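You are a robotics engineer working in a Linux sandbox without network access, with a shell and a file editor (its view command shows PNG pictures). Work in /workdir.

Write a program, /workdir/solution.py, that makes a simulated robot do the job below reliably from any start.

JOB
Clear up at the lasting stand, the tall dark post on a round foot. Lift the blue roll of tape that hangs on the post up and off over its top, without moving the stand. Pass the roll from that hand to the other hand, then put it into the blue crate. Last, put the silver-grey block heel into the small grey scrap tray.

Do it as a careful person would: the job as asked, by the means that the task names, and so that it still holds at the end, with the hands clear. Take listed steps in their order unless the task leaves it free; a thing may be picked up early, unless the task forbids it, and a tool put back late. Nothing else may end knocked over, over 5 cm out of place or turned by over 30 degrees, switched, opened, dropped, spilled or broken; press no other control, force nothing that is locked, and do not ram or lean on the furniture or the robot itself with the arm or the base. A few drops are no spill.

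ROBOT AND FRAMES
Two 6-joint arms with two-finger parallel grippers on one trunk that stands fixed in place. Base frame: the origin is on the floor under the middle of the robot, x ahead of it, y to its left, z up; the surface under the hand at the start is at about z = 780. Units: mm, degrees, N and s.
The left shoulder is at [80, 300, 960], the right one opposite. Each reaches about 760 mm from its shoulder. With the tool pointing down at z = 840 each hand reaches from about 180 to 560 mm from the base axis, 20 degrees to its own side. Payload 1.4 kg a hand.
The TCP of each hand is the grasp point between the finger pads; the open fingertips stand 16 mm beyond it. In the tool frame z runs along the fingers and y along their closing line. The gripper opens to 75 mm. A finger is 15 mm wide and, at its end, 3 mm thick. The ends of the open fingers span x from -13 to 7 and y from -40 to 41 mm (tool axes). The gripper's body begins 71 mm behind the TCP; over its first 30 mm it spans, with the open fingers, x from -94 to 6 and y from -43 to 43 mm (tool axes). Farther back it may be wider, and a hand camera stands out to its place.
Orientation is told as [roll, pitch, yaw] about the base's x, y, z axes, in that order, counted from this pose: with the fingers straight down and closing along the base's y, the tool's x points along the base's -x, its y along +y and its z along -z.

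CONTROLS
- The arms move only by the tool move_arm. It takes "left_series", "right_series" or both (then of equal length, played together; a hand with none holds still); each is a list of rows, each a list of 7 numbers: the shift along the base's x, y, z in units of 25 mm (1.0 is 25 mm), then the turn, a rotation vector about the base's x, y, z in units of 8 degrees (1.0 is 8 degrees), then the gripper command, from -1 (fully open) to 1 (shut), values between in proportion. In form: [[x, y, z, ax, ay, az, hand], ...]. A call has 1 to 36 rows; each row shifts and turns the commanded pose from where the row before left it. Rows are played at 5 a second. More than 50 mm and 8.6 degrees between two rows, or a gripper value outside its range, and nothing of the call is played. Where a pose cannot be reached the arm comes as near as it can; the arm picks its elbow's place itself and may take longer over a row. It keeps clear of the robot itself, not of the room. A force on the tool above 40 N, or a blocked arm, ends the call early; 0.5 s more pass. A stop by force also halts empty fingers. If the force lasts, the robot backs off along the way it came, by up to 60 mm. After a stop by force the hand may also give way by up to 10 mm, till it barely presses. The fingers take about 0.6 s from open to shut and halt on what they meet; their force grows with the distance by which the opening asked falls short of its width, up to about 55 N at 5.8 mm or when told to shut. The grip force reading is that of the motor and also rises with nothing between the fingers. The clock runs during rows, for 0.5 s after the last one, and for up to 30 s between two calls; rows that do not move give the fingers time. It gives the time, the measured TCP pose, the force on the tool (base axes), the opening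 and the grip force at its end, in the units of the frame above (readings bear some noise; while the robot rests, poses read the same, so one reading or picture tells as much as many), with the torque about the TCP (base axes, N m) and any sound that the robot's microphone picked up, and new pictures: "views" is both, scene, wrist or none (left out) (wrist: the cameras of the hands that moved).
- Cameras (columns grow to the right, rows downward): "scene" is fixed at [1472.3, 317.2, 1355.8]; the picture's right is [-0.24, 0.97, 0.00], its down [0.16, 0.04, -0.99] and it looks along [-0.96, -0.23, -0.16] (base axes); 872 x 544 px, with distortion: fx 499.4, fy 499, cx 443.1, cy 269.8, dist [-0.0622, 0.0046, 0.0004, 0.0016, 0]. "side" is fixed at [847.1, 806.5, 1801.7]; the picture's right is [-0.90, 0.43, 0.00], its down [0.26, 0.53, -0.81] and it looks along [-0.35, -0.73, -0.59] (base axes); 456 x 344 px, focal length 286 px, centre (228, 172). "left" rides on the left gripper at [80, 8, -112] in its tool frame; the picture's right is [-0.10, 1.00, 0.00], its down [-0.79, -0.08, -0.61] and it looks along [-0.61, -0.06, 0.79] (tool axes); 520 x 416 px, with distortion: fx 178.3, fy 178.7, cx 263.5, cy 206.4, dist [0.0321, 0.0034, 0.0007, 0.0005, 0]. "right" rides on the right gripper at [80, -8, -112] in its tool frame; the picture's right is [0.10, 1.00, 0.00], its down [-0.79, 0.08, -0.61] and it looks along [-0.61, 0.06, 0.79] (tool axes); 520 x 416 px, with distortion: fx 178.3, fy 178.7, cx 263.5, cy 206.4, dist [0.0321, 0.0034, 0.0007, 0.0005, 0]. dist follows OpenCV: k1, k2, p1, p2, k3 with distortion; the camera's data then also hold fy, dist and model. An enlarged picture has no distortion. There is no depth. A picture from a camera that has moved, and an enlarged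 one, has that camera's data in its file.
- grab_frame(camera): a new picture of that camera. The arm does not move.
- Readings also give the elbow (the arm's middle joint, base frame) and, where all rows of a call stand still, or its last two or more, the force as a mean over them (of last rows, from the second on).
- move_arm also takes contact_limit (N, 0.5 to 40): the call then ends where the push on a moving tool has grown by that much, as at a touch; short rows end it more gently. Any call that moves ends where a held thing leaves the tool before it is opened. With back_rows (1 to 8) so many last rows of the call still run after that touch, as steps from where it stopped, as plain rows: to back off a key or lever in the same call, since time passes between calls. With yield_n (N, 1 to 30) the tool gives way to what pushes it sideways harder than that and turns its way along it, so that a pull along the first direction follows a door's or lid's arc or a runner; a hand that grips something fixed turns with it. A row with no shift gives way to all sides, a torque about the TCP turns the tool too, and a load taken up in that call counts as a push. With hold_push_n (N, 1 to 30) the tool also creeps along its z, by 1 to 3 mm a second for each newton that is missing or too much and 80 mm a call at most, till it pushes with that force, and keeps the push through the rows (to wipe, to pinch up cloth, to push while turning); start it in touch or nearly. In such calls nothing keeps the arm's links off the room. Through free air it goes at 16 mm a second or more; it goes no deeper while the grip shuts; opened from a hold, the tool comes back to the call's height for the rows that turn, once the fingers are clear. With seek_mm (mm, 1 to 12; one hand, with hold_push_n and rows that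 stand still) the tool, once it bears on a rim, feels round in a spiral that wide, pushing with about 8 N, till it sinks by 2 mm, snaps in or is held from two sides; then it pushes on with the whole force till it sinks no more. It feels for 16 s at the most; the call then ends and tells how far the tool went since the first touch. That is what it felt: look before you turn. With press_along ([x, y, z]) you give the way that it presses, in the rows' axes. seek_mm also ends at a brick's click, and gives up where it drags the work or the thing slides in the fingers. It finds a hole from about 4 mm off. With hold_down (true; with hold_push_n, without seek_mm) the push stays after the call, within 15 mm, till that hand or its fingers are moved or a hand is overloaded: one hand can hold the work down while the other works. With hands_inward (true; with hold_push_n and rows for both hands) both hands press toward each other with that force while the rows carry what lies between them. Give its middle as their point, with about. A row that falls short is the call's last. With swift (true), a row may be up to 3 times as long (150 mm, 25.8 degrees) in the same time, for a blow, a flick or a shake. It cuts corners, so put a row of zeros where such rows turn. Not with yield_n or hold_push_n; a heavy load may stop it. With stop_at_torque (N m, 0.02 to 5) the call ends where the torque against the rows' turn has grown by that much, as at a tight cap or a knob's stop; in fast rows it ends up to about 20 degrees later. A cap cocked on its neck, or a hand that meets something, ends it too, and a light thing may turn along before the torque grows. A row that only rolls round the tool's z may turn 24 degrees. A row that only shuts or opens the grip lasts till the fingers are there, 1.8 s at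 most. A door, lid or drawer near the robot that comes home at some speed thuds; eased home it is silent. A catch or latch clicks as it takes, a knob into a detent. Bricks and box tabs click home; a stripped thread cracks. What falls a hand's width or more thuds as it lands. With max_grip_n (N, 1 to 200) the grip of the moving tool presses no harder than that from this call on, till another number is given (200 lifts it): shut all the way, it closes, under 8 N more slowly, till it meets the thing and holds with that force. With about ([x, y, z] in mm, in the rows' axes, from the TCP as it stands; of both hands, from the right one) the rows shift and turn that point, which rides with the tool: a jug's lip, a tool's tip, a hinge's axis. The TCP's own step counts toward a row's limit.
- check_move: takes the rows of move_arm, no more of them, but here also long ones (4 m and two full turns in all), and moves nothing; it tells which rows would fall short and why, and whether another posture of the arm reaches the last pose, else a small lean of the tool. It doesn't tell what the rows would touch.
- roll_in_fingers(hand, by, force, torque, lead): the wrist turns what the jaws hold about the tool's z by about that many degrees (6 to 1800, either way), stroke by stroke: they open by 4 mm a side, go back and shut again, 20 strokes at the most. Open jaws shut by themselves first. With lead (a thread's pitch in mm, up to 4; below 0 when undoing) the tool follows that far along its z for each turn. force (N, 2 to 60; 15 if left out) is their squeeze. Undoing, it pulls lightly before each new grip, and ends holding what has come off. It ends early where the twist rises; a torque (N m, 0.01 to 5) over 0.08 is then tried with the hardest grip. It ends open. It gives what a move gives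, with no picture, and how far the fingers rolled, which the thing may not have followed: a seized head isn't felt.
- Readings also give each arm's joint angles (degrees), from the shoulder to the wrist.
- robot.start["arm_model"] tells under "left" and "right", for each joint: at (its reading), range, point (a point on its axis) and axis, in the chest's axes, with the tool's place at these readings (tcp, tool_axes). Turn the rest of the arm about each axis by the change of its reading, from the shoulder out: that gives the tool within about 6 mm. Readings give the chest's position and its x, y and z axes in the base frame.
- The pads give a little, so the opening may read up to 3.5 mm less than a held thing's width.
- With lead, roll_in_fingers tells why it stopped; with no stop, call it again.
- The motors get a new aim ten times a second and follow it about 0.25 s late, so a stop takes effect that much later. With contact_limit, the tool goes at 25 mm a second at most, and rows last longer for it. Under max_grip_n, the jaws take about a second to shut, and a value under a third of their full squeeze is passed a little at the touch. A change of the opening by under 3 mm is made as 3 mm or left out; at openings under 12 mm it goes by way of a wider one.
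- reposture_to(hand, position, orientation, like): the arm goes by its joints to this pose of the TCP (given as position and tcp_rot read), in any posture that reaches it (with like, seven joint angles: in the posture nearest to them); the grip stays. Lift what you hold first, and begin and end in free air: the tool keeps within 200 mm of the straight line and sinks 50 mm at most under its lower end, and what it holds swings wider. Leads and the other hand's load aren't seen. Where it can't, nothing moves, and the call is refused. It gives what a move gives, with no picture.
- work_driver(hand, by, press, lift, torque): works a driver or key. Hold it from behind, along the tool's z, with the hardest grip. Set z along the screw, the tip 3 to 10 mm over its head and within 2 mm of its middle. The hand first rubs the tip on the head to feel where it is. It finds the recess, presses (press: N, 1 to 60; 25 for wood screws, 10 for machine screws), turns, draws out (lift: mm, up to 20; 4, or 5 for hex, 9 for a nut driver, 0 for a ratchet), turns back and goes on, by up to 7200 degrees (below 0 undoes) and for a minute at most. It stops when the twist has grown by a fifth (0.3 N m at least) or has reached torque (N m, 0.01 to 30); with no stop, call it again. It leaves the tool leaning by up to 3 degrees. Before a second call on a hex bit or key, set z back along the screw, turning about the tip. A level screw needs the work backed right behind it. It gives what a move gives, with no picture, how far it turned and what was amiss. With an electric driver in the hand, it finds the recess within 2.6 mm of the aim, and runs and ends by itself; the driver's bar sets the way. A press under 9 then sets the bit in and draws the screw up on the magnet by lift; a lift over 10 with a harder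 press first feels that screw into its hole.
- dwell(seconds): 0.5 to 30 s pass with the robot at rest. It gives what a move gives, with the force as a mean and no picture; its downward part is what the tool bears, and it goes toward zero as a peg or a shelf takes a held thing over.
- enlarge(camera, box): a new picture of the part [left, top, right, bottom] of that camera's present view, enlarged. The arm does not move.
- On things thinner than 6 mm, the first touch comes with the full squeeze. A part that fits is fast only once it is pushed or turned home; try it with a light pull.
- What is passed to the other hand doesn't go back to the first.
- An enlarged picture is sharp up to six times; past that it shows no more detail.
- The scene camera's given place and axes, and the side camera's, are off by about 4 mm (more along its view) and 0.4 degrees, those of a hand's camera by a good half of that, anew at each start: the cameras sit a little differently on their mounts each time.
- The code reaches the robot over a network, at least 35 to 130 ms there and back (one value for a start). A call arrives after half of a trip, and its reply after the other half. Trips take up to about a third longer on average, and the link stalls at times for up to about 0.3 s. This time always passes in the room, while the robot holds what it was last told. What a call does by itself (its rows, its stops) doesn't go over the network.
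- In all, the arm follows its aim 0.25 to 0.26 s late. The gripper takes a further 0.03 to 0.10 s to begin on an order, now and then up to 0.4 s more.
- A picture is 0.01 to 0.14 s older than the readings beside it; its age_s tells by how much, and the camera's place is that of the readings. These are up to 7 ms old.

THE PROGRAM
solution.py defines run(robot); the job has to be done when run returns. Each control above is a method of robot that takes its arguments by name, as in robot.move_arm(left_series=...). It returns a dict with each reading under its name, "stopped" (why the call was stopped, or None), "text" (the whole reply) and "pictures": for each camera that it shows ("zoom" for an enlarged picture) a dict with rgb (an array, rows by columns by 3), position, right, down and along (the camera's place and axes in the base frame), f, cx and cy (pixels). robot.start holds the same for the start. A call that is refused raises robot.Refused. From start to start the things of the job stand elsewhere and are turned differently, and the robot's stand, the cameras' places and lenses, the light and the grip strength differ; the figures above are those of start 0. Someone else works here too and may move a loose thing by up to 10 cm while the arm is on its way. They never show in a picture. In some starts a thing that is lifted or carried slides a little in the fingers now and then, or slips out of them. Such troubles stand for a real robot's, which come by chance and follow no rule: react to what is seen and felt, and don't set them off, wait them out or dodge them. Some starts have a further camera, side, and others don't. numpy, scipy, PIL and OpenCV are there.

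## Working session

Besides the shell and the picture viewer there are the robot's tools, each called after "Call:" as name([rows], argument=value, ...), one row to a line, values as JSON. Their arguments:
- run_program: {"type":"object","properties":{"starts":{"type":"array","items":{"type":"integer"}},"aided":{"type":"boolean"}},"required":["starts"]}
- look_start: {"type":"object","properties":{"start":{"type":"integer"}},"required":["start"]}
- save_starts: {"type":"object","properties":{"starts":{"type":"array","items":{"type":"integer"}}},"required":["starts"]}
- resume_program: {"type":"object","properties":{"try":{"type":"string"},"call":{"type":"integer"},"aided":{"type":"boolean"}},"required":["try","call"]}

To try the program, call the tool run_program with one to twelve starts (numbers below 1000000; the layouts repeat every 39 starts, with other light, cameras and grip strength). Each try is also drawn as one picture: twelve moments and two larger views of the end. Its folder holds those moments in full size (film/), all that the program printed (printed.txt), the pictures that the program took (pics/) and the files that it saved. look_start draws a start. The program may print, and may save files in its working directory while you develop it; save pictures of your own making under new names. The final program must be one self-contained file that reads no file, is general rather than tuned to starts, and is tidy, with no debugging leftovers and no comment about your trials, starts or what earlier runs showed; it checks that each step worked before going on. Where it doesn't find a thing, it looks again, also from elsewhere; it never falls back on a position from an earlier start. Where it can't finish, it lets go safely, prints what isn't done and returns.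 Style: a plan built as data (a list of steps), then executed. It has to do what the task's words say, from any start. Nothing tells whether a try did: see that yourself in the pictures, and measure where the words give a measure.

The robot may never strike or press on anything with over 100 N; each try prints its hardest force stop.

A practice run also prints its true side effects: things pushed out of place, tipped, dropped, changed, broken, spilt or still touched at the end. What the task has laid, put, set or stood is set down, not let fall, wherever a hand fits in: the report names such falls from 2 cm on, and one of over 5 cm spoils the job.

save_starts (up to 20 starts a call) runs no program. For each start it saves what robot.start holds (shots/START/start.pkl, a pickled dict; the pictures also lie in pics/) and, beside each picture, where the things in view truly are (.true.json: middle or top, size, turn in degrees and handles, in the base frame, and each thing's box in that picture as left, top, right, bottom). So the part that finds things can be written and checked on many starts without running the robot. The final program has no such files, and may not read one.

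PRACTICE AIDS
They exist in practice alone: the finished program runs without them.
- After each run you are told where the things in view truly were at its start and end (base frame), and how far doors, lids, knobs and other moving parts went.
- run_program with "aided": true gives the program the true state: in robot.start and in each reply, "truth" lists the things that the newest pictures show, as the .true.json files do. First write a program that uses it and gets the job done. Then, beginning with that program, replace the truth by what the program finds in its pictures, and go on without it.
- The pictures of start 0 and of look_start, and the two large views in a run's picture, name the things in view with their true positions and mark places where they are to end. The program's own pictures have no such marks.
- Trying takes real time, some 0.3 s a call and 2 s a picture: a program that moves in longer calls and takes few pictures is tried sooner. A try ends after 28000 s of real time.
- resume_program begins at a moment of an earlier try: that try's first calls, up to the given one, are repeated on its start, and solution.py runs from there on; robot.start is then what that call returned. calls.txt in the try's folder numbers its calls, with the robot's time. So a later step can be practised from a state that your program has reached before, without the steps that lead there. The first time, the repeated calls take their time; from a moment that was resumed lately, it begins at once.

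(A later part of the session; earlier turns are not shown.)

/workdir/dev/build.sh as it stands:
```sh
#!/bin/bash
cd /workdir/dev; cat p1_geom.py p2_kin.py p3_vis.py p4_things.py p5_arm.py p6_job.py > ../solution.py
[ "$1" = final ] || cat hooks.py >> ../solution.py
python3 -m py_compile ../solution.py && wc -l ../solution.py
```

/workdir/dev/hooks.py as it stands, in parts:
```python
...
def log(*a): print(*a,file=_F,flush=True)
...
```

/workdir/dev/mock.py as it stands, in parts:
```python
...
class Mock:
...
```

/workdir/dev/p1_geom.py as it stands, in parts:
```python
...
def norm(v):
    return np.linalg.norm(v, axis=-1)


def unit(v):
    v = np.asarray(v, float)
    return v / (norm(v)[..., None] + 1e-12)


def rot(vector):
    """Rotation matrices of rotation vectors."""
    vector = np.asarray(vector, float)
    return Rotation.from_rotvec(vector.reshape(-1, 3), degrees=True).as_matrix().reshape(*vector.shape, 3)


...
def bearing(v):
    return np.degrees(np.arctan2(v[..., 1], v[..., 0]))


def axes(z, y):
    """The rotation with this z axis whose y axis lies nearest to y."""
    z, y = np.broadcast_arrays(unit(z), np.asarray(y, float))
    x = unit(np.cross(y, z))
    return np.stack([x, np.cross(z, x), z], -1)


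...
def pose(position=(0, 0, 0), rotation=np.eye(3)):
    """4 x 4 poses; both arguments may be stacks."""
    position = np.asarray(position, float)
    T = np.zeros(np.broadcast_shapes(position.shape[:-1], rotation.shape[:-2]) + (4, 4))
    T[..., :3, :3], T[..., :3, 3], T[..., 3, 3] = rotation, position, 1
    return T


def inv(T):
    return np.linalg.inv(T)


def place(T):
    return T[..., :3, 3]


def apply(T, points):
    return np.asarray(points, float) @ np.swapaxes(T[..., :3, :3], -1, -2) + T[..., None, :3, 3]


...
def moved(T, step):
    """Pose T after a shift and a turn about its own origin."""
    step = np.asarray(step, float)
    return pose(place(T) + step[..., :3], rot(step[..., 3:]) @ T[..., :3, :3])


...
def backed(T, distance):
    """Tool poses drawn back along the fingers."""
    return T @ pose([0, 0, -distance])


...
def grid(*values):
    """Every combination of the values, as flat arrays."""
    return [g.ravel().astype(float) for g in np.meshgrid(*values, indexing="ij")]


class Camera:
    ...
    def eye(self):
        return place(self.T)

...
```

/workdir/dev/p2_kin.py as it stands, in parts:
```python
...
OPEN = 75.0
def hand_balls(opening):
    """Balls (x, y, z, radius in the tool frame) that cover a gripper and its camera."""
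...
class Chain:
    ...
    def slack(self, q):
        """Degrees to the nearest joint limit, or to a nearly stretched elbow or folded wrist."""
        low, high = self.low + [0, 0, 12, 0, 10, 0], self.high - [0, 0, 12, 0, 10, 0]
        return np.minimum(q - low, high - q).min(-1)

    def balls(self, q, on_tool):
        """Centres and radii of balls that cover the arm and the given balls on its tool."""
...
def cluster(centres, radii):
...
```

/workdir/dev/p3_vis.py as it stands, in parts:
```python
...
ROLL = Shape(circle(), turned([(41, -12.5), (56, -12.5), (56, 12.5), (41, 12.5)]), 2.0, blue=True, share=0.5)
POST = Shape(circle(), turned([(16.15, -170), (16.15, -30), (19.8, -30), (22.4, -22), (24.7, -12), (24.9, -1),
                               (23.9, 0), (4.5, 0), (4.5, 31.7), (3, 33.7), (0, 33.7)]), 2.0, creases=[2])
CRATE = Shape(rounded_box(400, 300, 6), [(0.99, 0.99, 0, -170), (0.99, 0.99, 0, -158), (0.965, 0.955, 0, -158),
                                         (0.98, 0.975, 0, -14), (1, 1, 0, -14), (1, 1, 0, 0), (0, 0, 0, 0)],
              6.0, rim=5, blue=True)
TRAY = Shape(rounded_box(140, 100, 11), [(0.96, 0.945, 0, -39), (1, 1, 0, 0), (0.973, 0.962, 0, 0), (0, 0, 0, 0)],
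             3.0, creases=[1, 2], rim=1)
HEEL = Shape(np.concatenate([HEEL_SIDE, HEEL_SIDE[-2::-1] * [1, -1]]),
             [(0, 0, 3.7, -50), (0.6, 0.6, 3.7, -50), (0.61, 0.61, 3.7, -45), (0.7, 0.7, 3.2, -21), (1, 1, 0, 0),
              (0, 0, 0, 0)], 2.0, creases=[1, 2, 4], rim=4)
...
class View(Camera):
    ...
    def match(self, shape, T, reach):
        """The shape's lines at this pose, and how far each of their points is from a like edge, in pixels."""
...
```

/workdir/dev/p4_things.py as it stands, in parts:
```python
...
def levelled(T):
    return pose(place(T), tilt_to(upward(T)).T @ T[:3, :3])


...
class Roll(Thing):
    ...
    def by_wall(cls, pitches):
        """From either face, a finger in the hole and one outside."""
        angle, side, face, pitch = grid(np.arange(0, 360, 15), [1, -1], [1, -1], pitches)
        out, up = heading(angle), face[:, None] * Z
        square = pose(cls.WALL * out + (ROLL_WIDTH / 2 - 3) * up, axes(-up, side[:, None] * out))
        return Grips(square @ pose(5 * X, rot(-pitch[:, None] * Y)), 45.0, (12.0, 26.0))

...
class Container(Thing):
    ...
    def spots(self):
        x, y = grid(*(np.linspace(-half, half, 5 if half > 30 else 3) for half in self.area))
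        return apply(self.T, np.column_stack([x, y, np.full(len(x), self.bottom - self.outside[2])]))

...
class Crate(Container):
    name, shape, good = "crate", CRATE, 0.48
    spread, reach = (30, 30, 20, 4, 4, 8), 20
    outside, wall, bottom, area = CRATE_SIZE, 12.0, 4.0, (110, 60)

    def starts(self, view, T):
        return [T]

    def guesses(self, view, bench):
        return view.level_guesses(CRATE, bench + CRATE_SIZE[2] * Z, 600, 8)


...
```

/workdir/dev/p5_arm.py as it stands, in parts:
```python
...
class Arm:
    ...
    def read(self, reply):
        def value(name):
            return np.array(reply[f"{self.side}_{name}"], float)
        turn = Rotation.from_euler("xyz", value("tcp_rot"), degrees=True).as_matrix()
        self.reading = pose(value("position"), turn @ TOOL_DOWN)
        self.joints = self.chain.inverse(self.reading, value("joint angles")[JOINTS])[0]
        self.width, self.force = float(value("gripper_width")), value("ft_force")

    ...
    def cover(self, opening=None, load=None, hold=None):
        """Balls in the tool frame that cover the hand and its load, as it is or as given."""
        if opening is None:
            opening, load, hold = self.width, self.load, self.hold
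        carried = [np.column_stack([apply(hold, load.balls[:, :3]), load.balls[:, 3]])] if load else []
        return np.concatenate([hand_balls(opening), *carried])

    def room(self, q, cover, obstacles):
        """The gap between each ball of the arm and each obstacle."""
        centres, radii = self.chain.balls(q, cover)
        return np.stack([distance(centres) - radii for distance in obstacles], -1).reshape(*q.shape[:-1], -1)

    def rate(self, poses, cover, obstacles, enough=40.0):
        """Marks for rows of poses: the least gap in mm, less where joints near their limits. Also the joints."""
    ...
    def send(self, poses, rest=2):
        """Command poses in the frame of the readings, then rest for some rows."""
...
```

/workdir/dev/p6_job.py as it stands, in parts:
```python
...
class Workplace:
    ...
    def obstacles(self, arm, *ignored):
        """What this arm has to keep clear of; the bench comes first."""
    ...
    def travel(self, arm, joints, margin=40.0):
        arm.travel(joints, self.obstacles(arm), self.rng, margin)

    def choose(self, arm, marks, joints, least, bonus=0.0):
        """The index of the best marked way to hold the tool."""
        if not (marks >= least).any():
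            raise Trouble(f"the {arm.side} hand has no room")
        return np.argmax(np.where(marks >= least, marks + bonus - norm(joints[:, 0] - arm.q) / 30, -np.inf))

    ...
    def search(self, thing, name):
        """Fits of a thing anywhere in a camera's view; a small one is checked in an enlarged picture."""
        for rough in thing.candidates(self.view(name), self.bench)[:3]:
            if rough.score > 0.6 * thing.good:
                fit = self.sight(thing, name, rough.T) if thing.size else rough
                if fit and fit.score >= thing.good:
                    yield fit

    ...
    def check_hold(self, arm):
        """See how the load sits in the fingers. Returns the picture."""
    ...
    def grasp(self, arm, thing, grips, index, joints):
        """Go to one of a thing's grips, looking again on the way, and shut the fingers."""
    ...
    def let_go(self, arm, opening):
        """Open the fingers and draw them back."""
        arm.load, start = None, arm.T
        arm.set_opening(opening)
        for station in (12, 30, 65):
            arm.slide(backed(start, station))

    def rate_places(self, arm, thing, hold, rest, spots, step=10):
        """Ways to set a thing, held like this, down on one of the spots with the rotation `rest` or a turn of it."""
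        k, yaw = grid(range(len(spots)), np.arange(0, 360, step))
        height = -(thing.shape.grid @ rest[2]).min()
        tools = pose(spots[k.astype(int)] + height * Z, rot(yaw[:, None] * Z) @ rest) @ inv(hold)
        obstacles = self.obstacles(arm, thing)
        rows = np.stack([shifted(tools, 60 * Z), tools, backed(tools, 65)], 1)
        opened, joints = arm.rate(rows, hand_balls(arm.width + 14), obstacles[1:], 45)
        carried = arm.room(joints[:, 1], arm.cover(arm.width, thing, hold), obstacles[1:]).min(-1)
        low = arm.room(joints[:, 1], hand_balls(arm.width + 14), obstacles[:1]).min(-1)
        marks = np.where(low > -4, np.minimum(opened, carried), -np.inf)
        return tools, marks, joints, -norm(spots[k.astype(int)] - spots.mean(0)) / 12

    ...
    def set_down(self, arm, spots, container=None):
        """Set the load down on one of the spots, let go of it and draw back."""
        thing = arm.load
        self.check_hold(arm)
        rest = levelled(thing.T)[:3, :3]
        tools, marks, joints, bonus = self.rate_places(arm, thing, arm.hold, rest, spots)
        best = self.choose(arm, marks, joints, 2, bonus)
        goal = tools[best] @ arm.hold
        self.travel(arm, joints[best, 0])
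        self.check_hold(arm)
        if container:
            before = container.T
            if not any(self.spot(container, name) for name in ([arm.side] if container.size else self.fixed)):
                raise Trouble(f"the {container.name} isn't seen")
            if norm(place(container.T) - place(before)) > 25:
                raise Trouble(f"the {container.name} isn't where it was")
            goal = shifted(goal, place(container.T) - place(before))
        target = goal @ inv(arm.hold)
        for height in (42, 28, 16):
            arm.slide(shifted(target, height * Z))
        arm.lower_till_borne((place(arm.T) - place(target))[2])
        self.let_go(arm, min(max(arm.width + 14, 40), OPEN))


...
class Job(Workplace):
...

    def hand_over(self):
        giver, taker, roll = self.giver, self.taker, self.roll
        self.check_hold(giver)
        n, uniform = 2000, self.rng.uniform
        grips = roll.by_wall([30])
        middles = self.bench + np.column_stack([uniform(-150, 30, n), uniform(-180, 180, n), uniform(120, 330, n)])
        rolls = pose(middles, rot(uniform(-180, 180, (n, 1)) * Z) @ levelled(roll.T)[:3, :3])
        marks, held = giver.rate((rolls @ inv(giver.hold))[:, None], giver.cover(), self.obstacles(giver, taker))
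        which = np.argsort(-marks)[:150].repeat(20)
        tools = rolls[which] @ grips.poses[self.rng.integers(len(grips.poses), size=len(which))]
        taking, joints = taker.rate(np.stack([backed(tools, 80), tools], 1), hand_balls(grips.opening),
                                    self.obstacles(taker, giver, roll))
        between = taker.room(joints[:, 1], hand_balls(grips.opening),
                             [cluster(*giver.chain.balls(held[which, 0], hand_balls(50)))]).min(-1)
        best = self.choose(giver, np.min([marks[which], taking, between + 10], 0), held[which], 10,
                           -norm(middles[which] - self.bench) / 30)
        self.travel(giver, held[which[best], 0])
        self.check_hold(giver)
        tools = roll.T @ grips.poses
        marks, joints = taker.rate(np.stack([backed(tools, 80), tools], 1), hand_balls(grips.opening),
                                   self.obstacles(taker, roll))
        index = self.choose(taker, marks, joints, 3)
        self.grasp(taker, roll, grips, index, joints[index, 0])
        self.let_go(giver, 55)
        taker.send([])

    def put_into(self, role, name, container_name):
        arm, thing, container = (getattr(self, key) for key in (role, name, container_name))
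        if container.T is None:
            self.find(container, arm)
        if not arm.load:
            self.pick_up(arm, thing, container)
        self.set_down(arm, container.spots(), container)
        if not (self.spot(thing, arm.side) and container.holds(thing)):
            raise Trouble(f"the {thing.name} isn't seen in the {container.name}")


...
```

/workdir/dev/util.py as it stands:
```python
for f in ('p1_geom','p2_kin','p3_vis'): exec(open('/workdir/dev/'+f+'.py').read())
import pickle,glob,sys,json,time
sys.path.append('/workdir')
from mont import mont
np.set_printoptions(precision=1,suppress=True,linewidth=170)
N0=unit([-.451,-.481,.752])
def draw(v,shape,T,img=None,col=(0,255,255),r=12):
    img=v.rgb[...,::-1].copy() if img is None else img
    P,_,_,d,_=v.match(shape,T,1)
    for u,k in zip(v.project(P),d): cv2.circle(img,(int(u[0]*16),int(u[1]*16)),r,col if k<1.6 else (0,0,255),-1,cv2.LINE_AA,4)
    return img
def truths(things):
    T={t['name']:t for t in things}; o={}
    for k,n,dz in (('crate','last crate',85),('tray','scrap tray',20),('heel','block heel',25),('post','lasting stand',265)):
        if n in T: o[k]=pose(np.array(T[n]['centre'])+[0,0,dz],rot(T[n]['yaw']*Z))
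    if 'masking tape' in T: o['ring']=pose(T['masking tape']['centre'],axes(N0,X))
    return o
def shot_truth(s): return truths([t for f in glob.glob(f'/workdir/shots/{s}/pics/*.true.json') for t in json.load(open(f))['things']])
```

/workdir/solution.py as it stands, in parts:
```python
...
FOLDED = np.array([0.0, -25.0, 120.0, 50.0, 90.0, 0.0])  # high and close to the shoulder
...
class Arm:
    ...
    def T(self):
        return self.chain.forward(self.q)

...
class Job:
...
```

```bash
s=s.replace("""                s.T[h]=moved(s.T[h],d); w=""","""                s.aim[h]=moved(s.aim[h],d); s.T[h]=s.aim[h]
                if h in s.held:
                    k,H,_=s.held[h]; low=apply(s.T[h]@H,(ROLL if k==id(ROLL) else HEEL).grid)[...,2].min(); s.T[h]=shifted(s.T[h],max(0,784-low)*Z)
                w=""").replace("s.w=dict(left","s.aim=dict(s.T); s.w=dict(left").replace("s.T[h]=s.K[h].forward(s.q[h]); break","s.aim[h]=s.T[h]=s.K[h].forward(s.q[h]); break")
s=s.replace("Job.view=fv","Workplace.view=fv")
a=s.index("_rate=Arm.rate"); b=s.index("_ti=")
s=s[:a]+'''_choose=Workplace.choose; NOTES=[]
def choose(s,arm,marks,*a,**k):
    n=sys._getframe(1).f_code.co_name
    i=_choose(s,arm,marks,*a,**k)
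    if n!='look_at' or marks[i]<40: NOTES.append('%s:%.0f'%(n[:4],marks[i]))
    return i
Workplace.choose=choose
'''+s[b:]
open('/workdir/dev/mock.py','w').write(s)
s=open('/workdir/dev/hooks.py').read()
s=s.replace("Job.view","Workplace.view").replace("def w(s,poses,rest=1,**o)","def w(s,poses,rest=2,**o)")
open('/workdir/dev/hooks.py','w').write(s)
E
export OMP_NUM_THREADS=1 OPENBLAS_NUM_THREADS=1; (python3 mock.py $(seq 0 2 38) > m0.txt 2>&1 &) ; python3 mock.py $(seq 1 2 38) > m1.txt 2>&1; sleep 15; cat m0.txt m1.txt | cut -c1-200
```

```text
0 16s rows 722 calls 90 pics 34 take:14 hand:40 hand:39 set_:17 pick:15 set_:15
2 16s rows 688 calls 90 pics 34 take:14 hand:34 hand:34 set_:45 pick:17 set_:17
4 16s rows 703 calls 90 pics 34 take:14 hand:34 hand:34 set_:45 pick:16 set_:16
6 15s rows 691 calls 90 pics 34 take:14 hand:21 hand:22 set_:40 pick:16 set_:14
8 14s rows 701 calls 90 pics 34 take:14 hand:38 hand:36 set_:45 pick:16 set_:16
10 14s rows 685 calls 90 pics 34 take:14 hand:34 hand:34 set_:45 pick:17 set_:16
12 15s rows 675 calls 90 pics 34 take:14 hand:39 hand:39 set_:45 pick:15 set_:17
14 14s rows 708 calls 91 pics 34 take:14 hand:31 hand:31 set_:16 pick:15 set_:17
16 14s rows 700 calls 90 pics 34 take:14 hand:39 hand:39 set_:45 pick:15 set_:17
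18 14s rows 719 calls 90 pics 34 take:14 hand:39 hand:39 set_:45 pick:17 set_:17
20 15s rows 683 calls 90 pics 34 take:14 hand:30 hand:33 set_:45 pick:16 set_:16
22 15s rows 720 calls 91 pics 34 take:14 hand:34 hand:34 set_:45 pick:15 set_:16
pass the roll to the other hand: the right hand has no room
pass the roll to the other hand: the right hand has no room
pass the roll to the other hand: the right hand has no room
24 7s rows 259 calls 28 pics 17 take:14 !the right hand has no room !the right hand has no room !the right hand has no room
26 14s rows 715 calls 92 pics 34 take:14 hand:33 hand:39 set_:17 pick:12 set_:12
pass the roll to the other hand: the right hand has no room
pass the roll to the other hand: the right hand has no room
28 16s rows 740 calls 90 pics 36 take:14 !the right hand has no room !the right hand has no room hand:12 hand:23 set_:8 pick:13 set_:13
30 15s rows 715 calls 90 pics 34 take:14 hand:36 hand:35 set_:45 pick:15 set_:17
32 15s rows 694 calls 90 pics 34 take:14 hand:34 hand:34 set_:45 pick:16 set_:16
pass the roll to the other hand: the right hand has no room
34 16s rows 687 calls 92 pics 35 take:14 !the right hand has no room hand:25 hand:25 set_:18 pick:16 set_:16
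pass the roll to the other hand: the right hand has no room
pass the roll to the other hand: the right hand has no room
36 16s rows 707 calls 90 pics 36 take:14 !the right hand has no room !the right hand has no room hand:11 hand:23 set_:8 pick:15 set_:17
38 15s rows 686 calls 90 pics 34 take:14 hand:38 hand:36 set_:45 pick:17 set_:16
1 16s rows 686 calls 90 pics 34 take:14 hand:39 hand:39 set_:45 pick:15 set_:15
3 16s rows 714 calls 90 pics 34 take:14 hand:11 hand:10 set_:3 pick:17 set_:17
pass the roll to the other hand: the right hand has no room
5 16s rows 684 calls 90 pics 35 take:14 !the right hand has no room hand:21 hand:22 set_:19 pick:16 set_:16
7 16s rows 691 calls 90 pics 34 take:14 hand:34 hand:34 set_:45 pick:17 set_:16
9 16s rows 749 calls 90 pics 34 take:14 hand:39 hand:39 set_:17 pick:15 set_:15
11 14s rows 725 calls 90 pics 34 take:14 hand:39 hand:37 set_:18 pick:17 set_:17
13 14s rows 695 calls 90 pics 34 take:14 hand:34 hand:34 set_:45 pick:17 set_:17
15 14s rows 759 calls 92 pics 34 take:14 hand:40 hand:40 set_:14 pick:13 set_:13
17 14s rows 707 calls 90 pics 34 take:14 hand:39 hand:38 set_:45 pick:16 set_:16
19 14s rows 680 calls 90 pics 34 take:14 hand:29 hand:33 set_:45 pick:17 set_:16
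21 14s rows 711 calls 90 pics 34 take:14 hand:34 hand:34 set_:45 pick:16 set_:16
23 15s rows 686 calls 90 pics 34 take:14 hand:34 hand:34 set_:45 pick:16 set_:16
25 15s rows 692 calls 90 pics 34 take:14 hand:39 hand:39 set_:45 pick:16 set_:16
pass the roll to the other hand: the right hand has no room
pass the roll to the other hand: the right hand has no room
27 16s rows 672 calls 91 pics 36 take:14 !the right hand has no room !the right hand has no room hand:40 hand:40 set_:43 pick:16 set_:16
29 15s rows 709 calls 90 pics 34 take:14 hand:34 hand:34 set_:45 pick:17 set_:17
pass the roll to the other hand: the right hand has no room
31 16s rows 701 calls 90 pics 35 take:14 !the right hand has no room hand:35 hand:32 set_:16 pick:12 set_:12
pass the roll to the other hand: the right hand has no room
33 16s rows 675 calls 90 pics 35 take:14 !the right hand has no room hand:21 hand:19 set_:18 pick:15 set_:16
pass the roll to the other hand: the right hand has no room
pass the roll to the other hand: the right hand has no room
pass the roll to the other hand: the right hand has no room
35 7s rows 266 calls 28 pics 17 take:14 !the right hand has no room !the right hand has no room !the right hand has no room
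pass the roll to the other hand: the right hand has no room
37 15s rows 695 calls 90 pics 35 take:14 !the right hand has no room hand:21 hand:19 set_:18 pick:13 set_:13
```

```bash
cd /workdir/dev; python3 - <<'E'
s=open('p6_job.py').read()
a=s.index("    def hand_over(self):"); b=s.index("    def put_into(")
s=s[:a]+'''    def taker_grips(self):
        """Grips on the roll that keep off the first hand, leaning so that the roll can be laid in the crate."""
        def suits(pitch):
            grips = self.roll.by_wall([pitch])
            hold = inv(grips.poses[grips.poses[:, 2, 2].argmin()])
            return min(self.rate_places(self.taker, self.roll, hold, np.eye(3), self.crate.spots(), 20)[1].max(), 25)
        grips = self.roll.by_wall([max((28, 35, 20, 42), key=suits)])
        first, second = hand_balls(55), hand_balls(grips.opening)
        distance = cluster(apply(inv(self.giver.hold), first[:, :3]), first[:, 3])
        apart = np.min([(distance(apply(backed(grips.poses, back), second[:, :3])) - second[:, 3]).min(-1)
                        for back in (0, 40, 80)], 0)
        return grips._replace(poses=grips.poses[apart >= min(20, apart.max() - 3)])

    def meeting_place(self, grips):
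        """Joints for the first arm that offer the roll, low over the bench and level if that can be."""
        giver, taker, n = self.giver, self.taker, 4000
        low, high = self.bench + [-150, -220, 110], self.bench + [40, 220, 350]
        turns = rot(self.rng.normal(0, 1, (n, 3)) * self.rng.choice([0, 15, 90], (n, 1)))
        rolls = pose(self.rng.uniform(low, high, (n, 3)),
                     turns @ rot(self.rng.uniform(-180, 180, (n, 1)) * Z) @ levelled(self.roll.T)[:3, :3])
        for scatter in (1.0, 0.6, 0.3, 0.0):
            marks, offering = giver.rate((rolls @ inv(giver.hold))[:, None], giver.cover(), self.obstacles(giver, taker))
            which = self.rng.choice(np.argsort(-marks)[:max((marks > 5).sum(), 1)], 3000)
            rolls, marks, offering = rolls[which], marks[which], offering[which]
            tools = rolls @ grips.poses[self.rng.integers(len(grips.poses), size=len(which))]
            taking, joints = taker.rate(np.stack([backed(tools, 80), tools], 1), hand_balls(grips.opening),
                                        self.obstacles(taker, giver, self.roll))
            between = taker.room(joints[:, 1], hand_balls(grips.opening),
                                 [cluster(*giver.chain.balls(offering[:, 0], hand_balls(55)))]).min(-1)
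            marks = np.min([marks, taking, between + 20], 0)
            bonus = -norm((place(rolls) - self.bench) * [1, 0.5, 1]) / 20 - 20 * norm(rolls[:, :2, 2])
            if not scatter:
                return offering[self.choose(giver, marks, offering, 10, bonus), 0]
            parents = rolls[np.argsort(-marks - bonus)[:20]].repeat(20, 0)
            rolls = moved(parents, scatter * self.rng.normal(0, [25, 25, 25, 6, 6, 12], (len(parents), 6)))
            rolls[:, :3, 3] = np.clip(place(rolls), low, high)

    def hand_over(self):
        giver, taker, roll = self.giver, self.taker, self.roll
        self.check_hold(giver)
        self.travel(giver, self.meeting_place(self.taker_grips()))
        self.check_hold(giver)
        grips = self.taker_grips()
        tools = roll.T @ grips.poses
        marks, joints = taker.rate(np.stack([backed(tools, 80), tools], 1), hand_balls(grips.opening),
                                   self.obstacles(taker, roll))
        index = self.choose(taker, marks, joints, 3)
        self.grasp(taker, roll, grips, index, joints[index, 0])
        self.let_go(giver, 55)
        taker.send([])

'''+s[b:]
open('p6_job.py','w').write(s)
s=open('mock.py').read()
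s=s.replace("    return i\n","    if n=='hand_over': NOTES.append(str(place(s.roll.T).round())+'%.0f'%np.degrees(np.arccos(abs(s.roll.T[2,2]))))\n    return i\n")
open('mock.py','w').write(s)
E
export OMP_NUM_THREADS=1 OPENBLAS_NUM_THREADS=1; (python3 mock.py 0 1 3 5 6 24 27 > m0.txt 2>&1 &) ; python3 mock.py 28 31 33 34 35 36 37 > m1.txt 2>&1; sleep 5; cat m0.txt m1.txt | cut -c1-200
```

```text
0 18s rows 721 calls 90 pics 34 take:14 meet:40 hand:39 [536.  79. 964.]2 set_:31 pick:15 set_:15
1 18s rows 694 calls 90 pics 34 take:14 meet:40 hand:40 [523. -16. 969.]6 set_:45 pick:15 set_:15
3 18s rows 722 calls 91 pics 34 take:14 meet:40 hand:40 [547.   4. 954.]2 set_:11 pick:17 set_:17
5 18s rows 707 calls 91 pics 34 take:14 meet:40 hand:40 [540. -25. 975.]0 set_:37 pick:16 set_:16
6 17s rows 689 calls 90 pics 34 take:14 meet:40 hand:40 [ 486.  -27. 1020.]2 set_:45 pick:16 set_:14
24 17s rows 726 calls 91 pics 34 take:14 meet:40 hand:40 [ 533.   -9. 1010.]2 set_:29 pick:16 set_:16
28 18s rows 765 calls 91 pics 34 take:14 meet:40 hand:40 [549. -61. 962.]1 set_:4 pick:13 set_:13
31 18s rows 721 calls 92 pics 34 take:14 meet:40 hand:40 [579.   4. 982.]1 set_:42 pick:11 set_:12
33 18s rows 683 calls 90 pics 34 take:14 meet:40 hand:35 [ 513.  -49. 1008.]1 set_:39 pick:15 set_:16
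34 17s rows 675 calls 92 pics 34 take:14 meet:40 hand:40 [ 579.   76. 1012.]0 set_:32 pick:16 set_:16
put the roll into the crate: the left hand has no room
put the roll into the crate: the left hand has no room
put the roll into the crate: the left hand has no room
35 11s rows 415 calls 45 pics 21 take:14 meet:40 hand:40 [528. -58. 994.]1 !the left hand has no room !the left hand has no room !the left hand has no room
36 16s rows 717 calls 92 pics 34 take:14 meet:40 hand:35 [603. -23. 968.]4 set_:11 pick:15 set_:17
37 16s rows 701 calls 90 pics 34 take:14 meet:40 hand:40 [ 520.  -22. 1008.]1 set_:39 pick:13 set_:13
```

```bash
cd /workdir/dev; cat > t16.py <<'E'
from mock import *
for n in (3,35,0,1):
    m=Mock(n); j=Job(m)
    for t,s in zip(j.things,(POST,ROLL,CRATE,HEEL,TRAY)): t.T=m.G[id(s)]
    for a in j.arms.values(): a.joints=FOLDED.copy()
    arm=j.arms['left']; arm.width=17; print(n,place(j.crate.T))
    x,y=grid(np.arange(-130,131,13),np.arange(-80,81,20)); spots=apply(j.crate.T,np.c_[x,y,0*x-166])
    for p in (10,20,28,35,42,50):
        g=j.roll.by_wall([p]); o=''
        for side in (1,-1):
            k=np.flatnonzero((g.poses[:,2,2]<0)&(g.poses[:,0,1]*side>.99)&(g.poses[:,0,3]>0))[0]; hold=inv(g.poses[k])
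            T,mk,q,_=j.rate_places(arm,j.roll,hold,np.eye(3),spots); b=mk.argmax()
            ob=j.obstacles(arm,j.roll)[1:]; r=arm.room(q[b],hand_balls(31),ob)
            o+=' | %.0f'%mk[b]+str(place(T[b]@hold)[:2]-place(j.crate.T)[:2])+'az%.0f'%bearing(T[b,:3,2])+' slack'+str(arm.chain.slack(q[b]).round())+' room'+str(r.min(1).round())+str(r.argmin(1)//len(ob))
        print('  ',p,o)
E
export OMP_NUM_THREADS=1 OPENBLAS_NUM_THREADS=1; python3 t16.py
```

```text
3 [690. 300. 950.]
   10  | 10[-78.  20.]az90 slack[ 5. 19.  4.] room[10. 10. 10.][17 21 17] | 10[-78. -20.]az-90 slack[ 5. 19.  4.] room[11. 10. 10.][18 22 18]
   20  | 14[-65.  40.]az80 slack[ 6. 21.  8.] room[17. 17. 14.][19 19 32] | 14[-65. -40.]az-80 slack[ 6. 22.  8.] room[17. 17. 14.][20 20 32]
   28  | 9[-65.  60.]az80 slack[14. 27. 14.] room[10.  9. 15.][19 19 21] | 9[-65. -60.]az-80 slack[14. 27. 14.] room[10.  9. 15.][20 20 22]
   35  | 8[-39.  60.]az70 slack[22. 34. 25.] room[10.  8. 17.][19 19 32] | 8[-39. -60.]az-70 slack[22. 34. 25.] room[10.  8. 17.][20 20 32]
   42  | 16[13. 40.]az50 slack[16. 29. 40.] room[20. 18. 16.][19 19 32] | 16[ 13. -40.]az-50 slack[16. 29. 41.] room[20. 18. 16.][20 20 32]
   50  | 28[39. 40.]az50 slack[13. 25. 39.] room[30. 28. 28.][19  5 32] | 28[ 39. -40.]az-50 slack[13. 25. 39.] room[30. 28. 28.][20  5 32]
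35 [690. 200. 950.]
   10  | -3[-91.  40.]az90 slack[ 8. 20.  6.] room[-2. -3. -2.][17 21 17] | -3[-91.   0.]az-90 slack[ 9. 22.  9.] room[-3. -3. -2.][18 22 18]
   20  | 2[-65.  40.]az70 slack[ 4. 21.  6.] room[6. 6. 2.][19 19 32] | 5[-78. -40.]az-80 slack[12. 26. 15.] room[9. 9. 5.][22 22 22]
   28  | 2[-78.  60.]az80 slack[ 8. 21.  5.] room[8. 8. 2.][21 21 21] | 9[-65. -60.]az-80 slack[15. 30. 20.] room[10.  9. 15.][20 20 22]
   35  | 4[-52.  60.]az70 slack[13. 26. 13.] room[10.  8.  4.][19 19 32] | 8[-39. -60.]az-70 slack[17. 31. 33.] room[10.  8. 17.][20 20 32]
   42  | 8[-39.  60.]az70 slack[ 6. 24.  8.] room[21. 19.  8.][19 19 32] | 16[ 13. -40.]az-50 slack[ 7. 24. 42.] room[20. 18. 16.][20 20 32]
   50  | 17[39. 40.]az40 slack[15. 26. 40.] room[21. 18. 17.][19 19 32] | 24[ 39. -40.]az-50 slack[11. 23. 45.] room[30. 24. 28.][20  6 32]
0 [640. 350. 950.]
   10  | 26[-39.   0.]az60 slack[12. 26. 14.] room[26. 26. 27.][19 19 32] | 26[-39.   0.]az-60 slack[12. 25. 13.] room[26. 26. 27.][20 20 32]
   20  | 18[-13.  -0.]az50 slack[22. 35. 27.] room[31. 31. 18.][19 19 32] | 18[-13.   0.]az-50 slack[18. 31. 22.] room[31. 31. 18.][20 20 32]
   28  | 24[26.  0.]az40 slack[ 8. 27. 36.] room[35. 35. 30.][19 19 32] | 20[ 13. -20.]az-50 slack[20. 33. 29.] room[21. 20. 32.][20 20 32]
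   35  | 34[52.  0.]az30 slack[13. 28. 44.] room[39. 38. 34.][19 19 32] | 32[39.  0.]az-40 slack[20. 32. 41.] room[43. 42. 32.][20 20 32]
   42  | 42[78.  0.]az30 slack[16. 28. 48.] room[45. 42. 50.][19  5 32] | 40[78.  0.]az-20 slack[17. 28. 49.] room[41. 40. 44.][20 20 32]
   50  | 39[78.  0.]az30 slack[42. 47. 57.] room[52. 39. 42.][19  5 32] | 39[78.  0.]az-30 slack[39. 44. 49.] room[52. 39. 42.][20  5 32]
1 [590. 250. 950.]
   10  | 38[  0. -20.]az40 slack[16. 28. 18.] room[38. 38. 43.][19 19 32] | 38[ 0. 20.]az-40 slack[15. 28. 18.] room[38. 38. 43.][20 20 32]
   20  | 45[ 39. -20.]az30 slack[17. 32. 28.] room[46. 46. 49.][19 19 32] | 45[39. 20.]az-30 slack[18. 32. 31.] room[46. 46. 49.][20 20 32]
   28  | 45[ 52. -20.]az-0 slack[25. 36. 47.] room[59. 58. 47.][17 21 32] | 45[52. 20.]az-30 slack[36. 45. 47.] room[52. 52. 46.][20 20 32]
   35  | 45[ 65. -20.]az-10 slack[33. 41. 55.] room[54. 54. 48.][21 21 21] | 45[65. 20.]az-0 slack[35. 43. 57.] room[59. 59. 46.][18 18 32]
   42  | 45[ 65. -20.]az-10 slack[51. 56. 70.] room[53. 53. 46.][21 21 21] | 45[65. 20.]az10 slack[46. 52. 64.] room[53. 53. 46.][22 22 22]
   50  | 43[ 78. -20.]az-10 slack[60. 63. 69.] room[52. 52. 43.][21 21 21] | 43[78. 20.]az10 slack[55. 59. 61.] room[52. 49. 43.][22  8 22]
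```

```bash
cd /workdir/dev; python3 - <<'E'
s=open('p6_job.py').read()
s=s.replace('''        opened, joints = arm.rate(rows, hand_balls(arm.width + 14), obstacles[1:], 45)
        carried = arm.room(joints[:, 1], arm.cover(arm.width, thing, hold), obstacles[1:]).min(-1)
        low = arm.room(joints[:, 1], hand_balls(arm.width + 14), obstacles[:1]).min(-1)
        marks = np.where(low > -4, np.minimum(opened, carried), -np.inf)
''','''        hand = hand_balls(min(arm.width + 14, OPEN))
        opened, joints = arm.rate(rows, hand, obstacles[1:], 45)
        carried = arm.room(joints[:, 1], arm.cover(arm.width, thing, hold), obstacles[1:]).min(-1)
        over_bench = arm.room(joints[:, 1], hand[hand[:, 2] < -30], obstacles[:1]).min(-1)
        marks = np.min([opened, carried, 1.5 * over_bench], 0)
''')
s=s.replace('''        rest = levelled(thing.T)[:3, :3]
        tools, marks, joints, bonus = self.rate_places(arm, thing, arm.hold, rest, spots)
        best =''','''        options = []
        for lean in (0, 8, -8, 16, -16):
            rest = rot(lean * levelled(arm.T @ pose(rotation=axes(Y, Z)))[:3, 1]) @ levelled(thing.T)[:3, :3]
            tools, marks, joints, bonus = self.rate_places(arm, thing, arm.hold, rest, spots)
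            options.append((tools, marks, joints, bonus - abs(lean)))
            if marks.max() >= 10:
                break
        tools, marks, joints, bonus = map(np.concatenate, zip(*options))
        best =''')
s=s.replace("rest = rot(lean * levelled(arm.T @ pose(rotation=axes(Y, Z)))[:3, 1]) @ levelled(thing.T)[:3, :3]","rest = rot(lean * unit(np.cross(Z, arm.T[:3, 2]))) @ levelled(thing.T)[:3, :3]")
s=s.replace("(28, 35, 20, 42), key","(28, 35, 20, 42, 47), key")
open('p6_job.py','w').write(s)
s=open('p4_things.py').read()
s=s.replace("np.linspace(-half, half, 5 if half > 30 else 3) for half in self.area","np.linspace(-half, half, 3 + 2 * int(half / 30)) for half in self.area")
s=s.replace("12.0, 4.0, (110, 60)","12.0, 4.0, (90, 55)")
open('p4_things.py','w').write(s)
E
export OMP_NUM_THREADS=1 OPENBLAS_NUM_THREADS=1; (python3 mock.py 0 3 28 > m0.txt 2>&1 &) ; python3 mock.py 35 36 26 > m1.txt 2>&1; sleep 3; cat m0.txt m1.txt | cut -c1-200; ./build.sh
```

```text
0 17s rows 721 calls 90 pics 34 take:14 meet:40 hand:39 [536.  79. 964.]2 set_:35 pick:15 set_:15
3 18s rows 739 calls 92 pics 34 take:14 meet:40 hand:40 [623. -13. 937.]1 set_:16 pick:17 set_:17
28 18s rows 759 calls 91 pics 34 take:14 meet:40 hand:39 [560. -37. 961.]0 set_:18 pick:13 set_:13
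35 20s rows 749 calls 93 pics 34 take:14 meet:40 hand:40 [ 578.   44. 1012.]0 set_:8 pick:13 set_:13
36 20s rows 715 calls 91 pics 34 take:14 meet:40 hand:39 [577. -35. 958.]3 set_:14 pick:15 set_:17
26 19s rows 690 calls 90 pics 34 take:14 meet:40 hand:39 [512.  27. 978.]2 set_:34 pick:12 set_:12
1354 ../solution.py
```

Call:
run_program(starts=[1,35,14], aided=true)

```text
start 1: the program ran to its end; ended at 227 s after 134 calls; force stops 0; side effects: none; picture: runs/010_start1/film.png
truly, at the start (base frame, mm): masking tape middle [513.0, -341.0, 1235.0], turned -92.0 degrees; last crate middle [590.0, 250.0, 865.0], turned 0.0 degrees; block heel middle [493.0, -236.0, 816.0], turned -32.0 degrees; scrap tray middle [533.0, -44.0, 800.0], turned 51.0 degrees; lasting stand middle [511.0, -345.0, 1015.0], turned -90.0 degrees; staple carton flap middle [449.0, 545.0, 782.0], turned to 86.0 degrees (shut 0.0, open 88.0); staple carton middle [505.0, 581.0, 791.0], turned -147.0 degrees; insole board offcut middle [496.0, -65.0, 785.0], turned 100.0 degrees; insole board offcut middle [546.0, -3.0, 785.0], turned 118.0 degrees; magazine cover middle [495.0, 623.0, 799.0], slid to 0.0 (shut 0.0, open 105.0); insole board offcut middle [544.0, -53.0, 785.0], turned 133.0 degrees; air coupler middle [392.0, 671.0, 800.0], turned 99.0 degrees; safety foot middle [612.0, 672.0, 796.0], slid to -0.0 (shut 0.0, open 5.0); sponge middle [550.0, -610.0, 796.0]; stapler trigger middle [536.0, 693.0, 800.0], turned to -0.0 degrees (shut 0.0, open 24.0); two-strap shoe last middle [720.0, 650.0, 832.0], turned 77.0 degrees
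truly, at the end (base frame, mm): masking tape middle [652.0, 221.0, 796.0], turned 13.0 degrees; last crate middle [590.0, 250.0, 865.0], turned 0.0 degrees; block heel middle [538.0, -41.0, 812.0], turned -31.0 degrees; scrap tray middle [533.0, -44.0, 800.0], turned 51.0 degrees; lasting stand middle [511.0, -345.0, 1015.0], turned -90.0 degrees; stand wing screw middle [536.0, -315.0, 1235.0], turned to 0.3 degrees (shut 0.0, open 180.0); stand pin middle [511.0, -345.0, 1268.0], turned to 0.5 degrees (shut 0.0, open 360.0); staple carton flap middle [449.0, 545.0, 782.0], turned to 86.0 degrees (shut 0.0, open 88.0); insole board offcut middle [496.0, -65.0, 785.0], turned 100.0 degrees; staple strip middle [498.0, 567.0, 784.0], turned -147.0 degrees; staple strip middle [486.0, 580.0, 784.0], turned -147.0 degrees; staple carton middle [505.0, 581.0, 791.0], turned -147.0 degrees; magazine cover middle [495.0, 623.0, 799.0], slid to 0.0 (shut 0.0, open 105.0); insole board offcut middle [546.0, -3.0, 785.0], turned 118.0 degrees; air coupler middle [392.0, 671.0, 800.0], turned 99.0 degrees; sponge middle [550.0, -610.0, 796.0]
truly, parts that move: staple carton flap turns from 0 (shut) to 88 (open) degrees: 86 at the start, 86 to 86 on the way, 86 at the end; magazine cover slides from 0 (shut) to 105 (open) mm: 0 at the start, 0 to 0 on the way, 0 at the end; safety foot slides from 0 (shut) to 5 (open) mm: -0 at the start, -0 to -0 on the way, -0 at the end; stapler trigger turns from 0 (shut) to 24 (open) degrees: -0 at the start, -0 to -0 on the way, -0 at the end; stand wing screw turns from 0 (shut) to 180 (open) degrees: 0.4 at the start, 0.3 to 0.4 on the way, 0.3 at the end; stand pin turns from 0 (shut) to 360 (open) degrees: 0.5 at the start, 0.5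 to 0.5 on the way, 0.5 at the end

start 35: the program ran to its end; ended at 232 s after 130 calls; force stops 0; side effects: none; picture: runs/010_start35/film.png
truly, at the start (base frame, mm): masking tape middle [613.0, -391.0, 1235.0], turned -92.0 degrees; last crate middle [690.0, 200.0, 865.0], turned 0.0 degrees; block heel middle [593.0, -286.0, 816.0], turned -32.0 degrees; scrap tray middle [588.0, -71.0, 800.0], turned -164.0 degrees; lasting stand middle [611.0, -395.0, 1015.0], turned -90.0 degrees; insole board offcut middle [553.0, -97.0, 785.0], turned -97.0 degrees; insole board offcut middle [584.0, -58.0, 785.0], turned -82.0 degrees; staple carton flap middle [549.0, 495.0, 782.0], turned to 86.0 degrees (shut 0.0, open 88.0); air coupler middle [492.0, 621.0, 800.0], turned 99.0 degrees; staple carton middle [605.0, 531.0, 791.0], turned -147.0 degrees; magazine cover middle [595.0, 573.0, 799.0], slid to 0.0 (shut 0.0, open 105.0); stand wing screw middle [636.0, -365.0, 1235.0], turned to 0.4 degrees (shut 0.0, open 180.0)
truly, at the end (base frame, mm): masking tape middle [706.0, 206.0, 796.0], turned 7.0 degrees; last crate middle [690.0, 200.0, 865.0], turned 0.0 degrees; block heel middle [574.0, -75.0, 811.0], turned 88.0 degrees; scrap tray middle [588.0, -71.0, 800.0], turned -164.0 degrees; lasting stand middle [611.0, -395.0, 1015.0], turned -90.0 degrees; insole board offcut middle [553.0, -97.0, 785.0], turned -97.0 degrees; staple carton flap middle [549.0, 495.0, 782.0], turned to 86.0 degrees (shut 0.0, open 88.0); stand wing screw middle [636.0, -365.0, 1235.0], turned to 0.4 degrees (shut 0.0, open 180.0); stand pin middle [611.0, -395.0, 1268.0], turned to 0.5 degrees (shut 0.0, open 360.0); insole board offcut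 middle [584.0, -57.0, 785.0], turned -82.0 degrees; air coupler middle [492.0, 621.0, 800.0], turned 99.0 degrees; staple carton middle [605.0, 531.0, 791.0], turned -147.0 degrees
truly, parts that move: staple carton flap turns from 0 (shut) to 88 (open) degrees: 86 at the start, 86 to 86 on the way, 86 at the end; magazine cover slides from 0 (shut) to 105 (open) mm: 0 at the start, 0 to 0 on the way, 0 at the end; stand wing screw turns from 0 (shut) to 180 (open) degrees: 0.4 at the start, 0.4 to 0.4 on the way, 0.4 at the end; stand pin turns from 0 (shut) to 360 (open) degrees: 0.5 at the start, 0.5 to 0.5 on the way, 0.5 at the end; stapler trigger turns from 0 (shut) to 24 (open) degrees: -0 at the start, -0 to -0 on the way, -0 at the end

start 14: the program ran to its end; ended at 225 s after 121 calls; force stops 0; side effects: none; picture: runs/010_start14/film.png
truly, at the start (base frame, mm): masking tape middle [563.0, -291.0, 1235.0], turned -92.0 degrees; last crate middle [640.0, 300.0, 865.0], turned 0.0 degrees; block heel middle [543.0, -186.0, 816.0], turned -32.0 degrees; scrap tray middle [583.0, 20.0, 800.0], turned 130.0 degrees; lasting stand middle [561.0, -295.0, 1015.0], turned -90.0 degrees; sponge middle [600.0, -560.0, 796.0]; insole board offcut middle [596.0, -20.0, 785.0], turned 179.0 degrees; insole board offcut middle [545.0, 41.0, 785.0], turned -163.0 degrees; staple carton flap middle [499.0, 595.0, 782.0], turned to 86.0 degrees (shut 0.0, open 88.0); cement brush middle [460.0, -660.0, 788.0], turned 86.0 degrees; insole board offcut middle [594.0, 29.0, 785.0], turned -148.0 degrees; stand wing screw middle [586.0, -265.0, 1235.0], turned to 0.4 degrees (shut 0.0, open 180.0); staple strip middle [548.0, 617.0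, 784.0], turned -147.0 degrees; staple strip middle [536.0, 630.0, 784.0], turned -147.0 degrees; stand pin middle [561.0, -295.0, 1268.0], turned to 0.5 degrees (shut 0.0, open 360.0); staple carton middle [555.0, 631.0, 791.0], turned -147.0 degrees
truly, at the end (base frame, mm): masking tape middle [708.0, 276.0, 796.0], turned 11.0 degrees; last crate middle [640.0, 300.0, 865.0], turned 0.0 degrees; block heel middle [585.0, 27.0, 812.0], turned 39.0 degrees; scrap tray middle [583.0, 20.0, 800.0], turned 130.0 degrees; lasting stand middle [561.0, -295.0, 1015.0], turned -90.0 degrees; stand wing screw middle [586.0, -265.0, 1235.0], turned to 0.3 degrees (shut 0.0, open 180.0); stand pin middle [561.0, -295.0, 1268.0], turned to 0.5 degrees (shut 0.0, open 360.0); insole board offcut middle [545.0, 41.0, 785.0], turned -163.0 degrees; staple carton flap middle [499.0, 595.0, 782.0], turned to 86.0 degrees (shut 0.0, open 88.0); insole board offcut middle [594.0, 29.0, 785.0], turned -148.0 degrees; sponge middle [600.0, -560.0, 796.0]
truly, parts that move: staple carton flap turns from 0 (shut) to 88 (open) degrees: 86 at the start, 86 to 86 on the way, 86 at the end; stand wing screw turns from 0 (shut) to 180 (open) degrees: 0.4 at the start, 0.3 to 0.4 on the way, 0.3 at the end; stand pin turns from 0 (shut) to 360 (open) degrees: 0.5 at the start, 0.5 to 0.5 on the way, 0.5 at the end; magazine cover slides from 0 (shut) to 105 (open) mm: 0 at the start, 0 to 0 on the way, 0 at the end
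```

```bash
cd /workdir/dev; cat > sm.py <<'E'
import sys,re,glob,collections
import numpy as np
for d in [d for a in sys.argv[1:] for d in sorted(glob.glob(f'/workdir/runs/{a}*'))]:
    L=open(d+'/log.txt').read().split('\n'); sc=collections.defaultdict(list); F=[]; lag=[]
    for l in L:
        m=re.match(r'\s+see#(\d+) (\w+) (\S+) (\w+) ([\d.]+)',l)
        if m: sc[m[4][0]+('f' if m[2] in('scene','side') else 'h' if 'check_hold' in m[3] else '')].append(int(float(m[5])*100))
        m=re.match(r'#(\d+) t\d+ \w (\S+) .*lag \[(.*?)\] F \[(.*?)\]',l)
        if m: F.append((round(np.linalg.norm([float(x) for x in m[4].split()])),m[1])); lag.append((round(np.linalg.norm([float(x) for x in m[3].split()[:3]])),m[1]))
    print(d.split('/')[-1],'F%d#%s'%max(F),'lag%d#%s'%max(lag),' '.join(k+':'+','.join(map(str,v if len(v)<5 else sorted(v)[:3])) for k,v in sc.items()))
    for i,l in enumerate(L):
        if re.search('TROUBLE|STOPPED|sound|heard|Error',l): print('    ',next((x.split()[0] for x in L[i::-1] if x[:1]=='#'),''),l.strip()[:170])
E
python3 sm.py 010; grep -h -A12 "slide<set_down" ../runs/010_start35/log.txt | grep -v "^--" | cut -c1-150 | sed 's/<put_into//; s/<run//'
```

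```text
010_start1 F13#77 lag18#69 Cf:90,84 Rf:65,87 Pf:50 C:88,71,82 R:69,75,80 Rh:63,72,79 Ph:63,59,59 T:52,71,74,68 H:38,38,52 Hf:86,74 Hh:72,74
010_start14 F9#70 lag17#70 Cf:83,76 Rf:68,88 Pf:59 C:83,73,81 R:60,75,78 Rh:55,63,64 Ph:44,41,65 T:50,76,74,71 H:75,79,79 Hh:76,75
010_start35 F15#116 lag16#109 Cf:90,84 Rf:74,88 Pf:56 C:84,75,74 R:62,73,77 Rh:48,56,85 Ph:63,57,63 T:51,81,74,68 H:34,34,35 Hf:89,74 Hh:73,73
#69 t134 l slide<set_down 3 [736.1 252.6 846. ] lag [ 5.5 -2.3 -0.4 -0.6 -1.4  0.4] F [0.2 0.  0.9] w 16.6
#70 t135 l slide<set_down 2 [735.7 251.6 829.6] lag [ 6.4 -4.2  5.2 -0.6 -1.7  0.2] F [-8.9  1.5 -0.1] w 16.6
#71 t136 l slide<set_down 1 [735.9 250.4 821.5] lag [ 6.9 -4.9  7.  -0.6 -1.6  0.1] F [-12.7   1.8  -1.2] w 16.6
#72 t137 l lower_till_borne<set_down 1 [737.2 249.6 823. ] lag [ 5.6 -4.1  1.7 -0.5 -1.2  0.1] F [-9.6  0.9  0.1] w 16.6
#73 t138 l lower_till_borne<set_down 1 [736.8 249.7 817.2] lag [ 6.1 -4.2  3.4 -0.6 -1.5  0.1] F [-7.3  0.7  0.3] w 16.6
#74 t139 l lower_till_borne<set_down 1 [738.2 249.3 817.3] lag [ 4.6 -3.8 -0.6 -0.4 -0.9  0.2] F [-6.7  0.9  0.9] w 16.6
#75 t140 l lower_till_borne<set_down 1 [739.3 249.1 817.9] lag [ 3.4 -3.6 -5.1 -0.4 -0.5  0.1] F [-2.7  0.2  0.9] w 16.6
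#76 t141 l lower_till_borne<set_down 1 [740.1 249.4 817.5] lag [ 2.6 -3.8  2.3 -0.4 -0.6  0.1] F [-6.   1.2 -0.5] w 16.6
#77 t143 l set_opening<let_go<set_down 0 [741.4 249.2 820.4] lag [ 1.1 -3.6 -0.5 -0.4 -0.4 -0. ] F [-3.3 -0.2  0. ] w 39.6
#78 t144 l slide<let_go<set_down 2 [727.3 250.1 812.7] lag [ 5.1 -3.1 11.8 -0.3 -0.8 -0.1] F [-8.1  0.4 -1.1] w 39.6
#79 t146 l slide<let_go<set_down 3 [722.1 250.8 840.7] lag [-0.3 -1.4  7.9 -0.2 -0.1 -0.1] F [ 5.8 -0.4 -1.3] w 39.6
#80 t148 l slide<let_go<set_down 4 [688.8 254.2 857.7] lag [ 1.3  0.7  8.7 -0.  -0.7  0. ] F [ 5.7 -0.8 -1.2] w 39.6
  see#81 left sight<spot ROLL 0.77 [734.9 207.8 802.1] n [-0.01, 0.01, 1.0] d [-4.6  3.4 -7.4  1.1  8.2  0.8]
#83 t157 l travel<travel<fold 34 [ 322.7  301.  1018.6] lag [-3.3 -0.8 -2.9 -0.5  0.5  0.4] F [ 1.7 -1.1  1.3] w 39.6
#84 t160 r travel<travel<look_at 8 [ 428.  -202.1 1020.2] lag [ 4.1  2.3  2.   0.2 -0.7 -0.1] F [-3.2 -0.7 -1.8] w 54.7
#114 t208 r slide<set_down 3 [582.7 -66.7 869.6] lag [-2.1  3.  -1.7  0.8 -0.   0.7] F [-3.5 -1.7  0.3] w 58.0
#115 t209 r slide<set_down 2 [583.3 -66.2 853. ] lag [-2.3  2.9  0.3  0.7 -0.3  0.5] F [ 0.3 -0.5  0.1] w 58.0
#116 t211 r slide<set_down 1 [579.  -66.5 838. ] lag [ 1.9  3.1  5.4  0.5 -1.1  0.2] F [-14.7  -2.9  -1.3] w 58.0
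#117 t212 r lower_till_borne<set_down 1 [581.2 -65.3 839.5] lag [-0.3  1.9  0.   0.3 -0.3  0.2] F [-10.2  -3.1   0.5] w 58.0
#118 t213 r lower_till_borne<set_down 1 [581.  -65.5 835.9] lag [-0.   2.1 -0.4  0.3 -0.3  0.2] F [0.2 0.3 0.3] w 58.0
#119 t214 r lower_till_borne<set_down 1 [582.  -65.1 835.7] lag [-1.1  1.7 -4.1  0.2 -0.   0.2] F [-3.3 -1.4  1. ] w 58.0
#120 t215 r lower_till_borne<set_down 1 [583.1 -64.7 834. ] lag [-2.2  1.3 -6.4  0.2  0.3  0.2] F [-0.1 -0.2  0.6] w 58.0
#121 t216 r lower_till_borne<set_down 1 [583.4 -64.4 830.6] lag [-2.4  1.1 -7.   0.1  0.4  0.3] F [-4.8 -1.4  1.7] w 58.0
#122 t217 r lower_till_borne<set_down 1 [584.1 -64.1 830.6] lag [ -3.1   0.8 -11.    0.    0.6   0.2] F [0.2 0.3 3. ] w 58.0
#123 t218 r lower_till_borne<set_down 1 [584.1 -64.  830.4] lag [ -3.1   0.7 -14.8   0.    0.6   0.3] F [ 4.2 -0.2  4.8] w 58.0
#124 t219 r lower_till_borne<set_down 1 [584.4 -63.8 830.6] lag [-3.4  0.5 -8.   0.   0.6  0.3] F [-4.  -1.3  0.9] w 58.0
#125 t220 r set_opening<let_go<set_down 0 [585.2 -63.8 828.9] lag [-4.3  0.5 -6.3  0.1  0.3  0.2] F [-2.6 -0.7  0.9] w 71.6
#126 t222 r slide<let_go<set_down 2 [577.9 -69.2 820.9] lag [ 1.5 -1.8 12.3  0.8 -1.5  0.2] F [ 1.5  1.1 -1.3] w 71.6
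#127 t223 r slide<let_go<set_down 4 [582.3 -84.2 853. ] lag [ 1.6 -0.7 12.8  0.8 -1.4  0.4] F [ 3.1  1.2 -1.3] w 71.6
#128 t225 r slide<let_go<set_down 4 [ 580.9 -105.5  883.8] lag [ 0.7 -0.9  9.3  0.8 -1.   0.2] F [ 4.6  1.  -0.3] w 71.6
```

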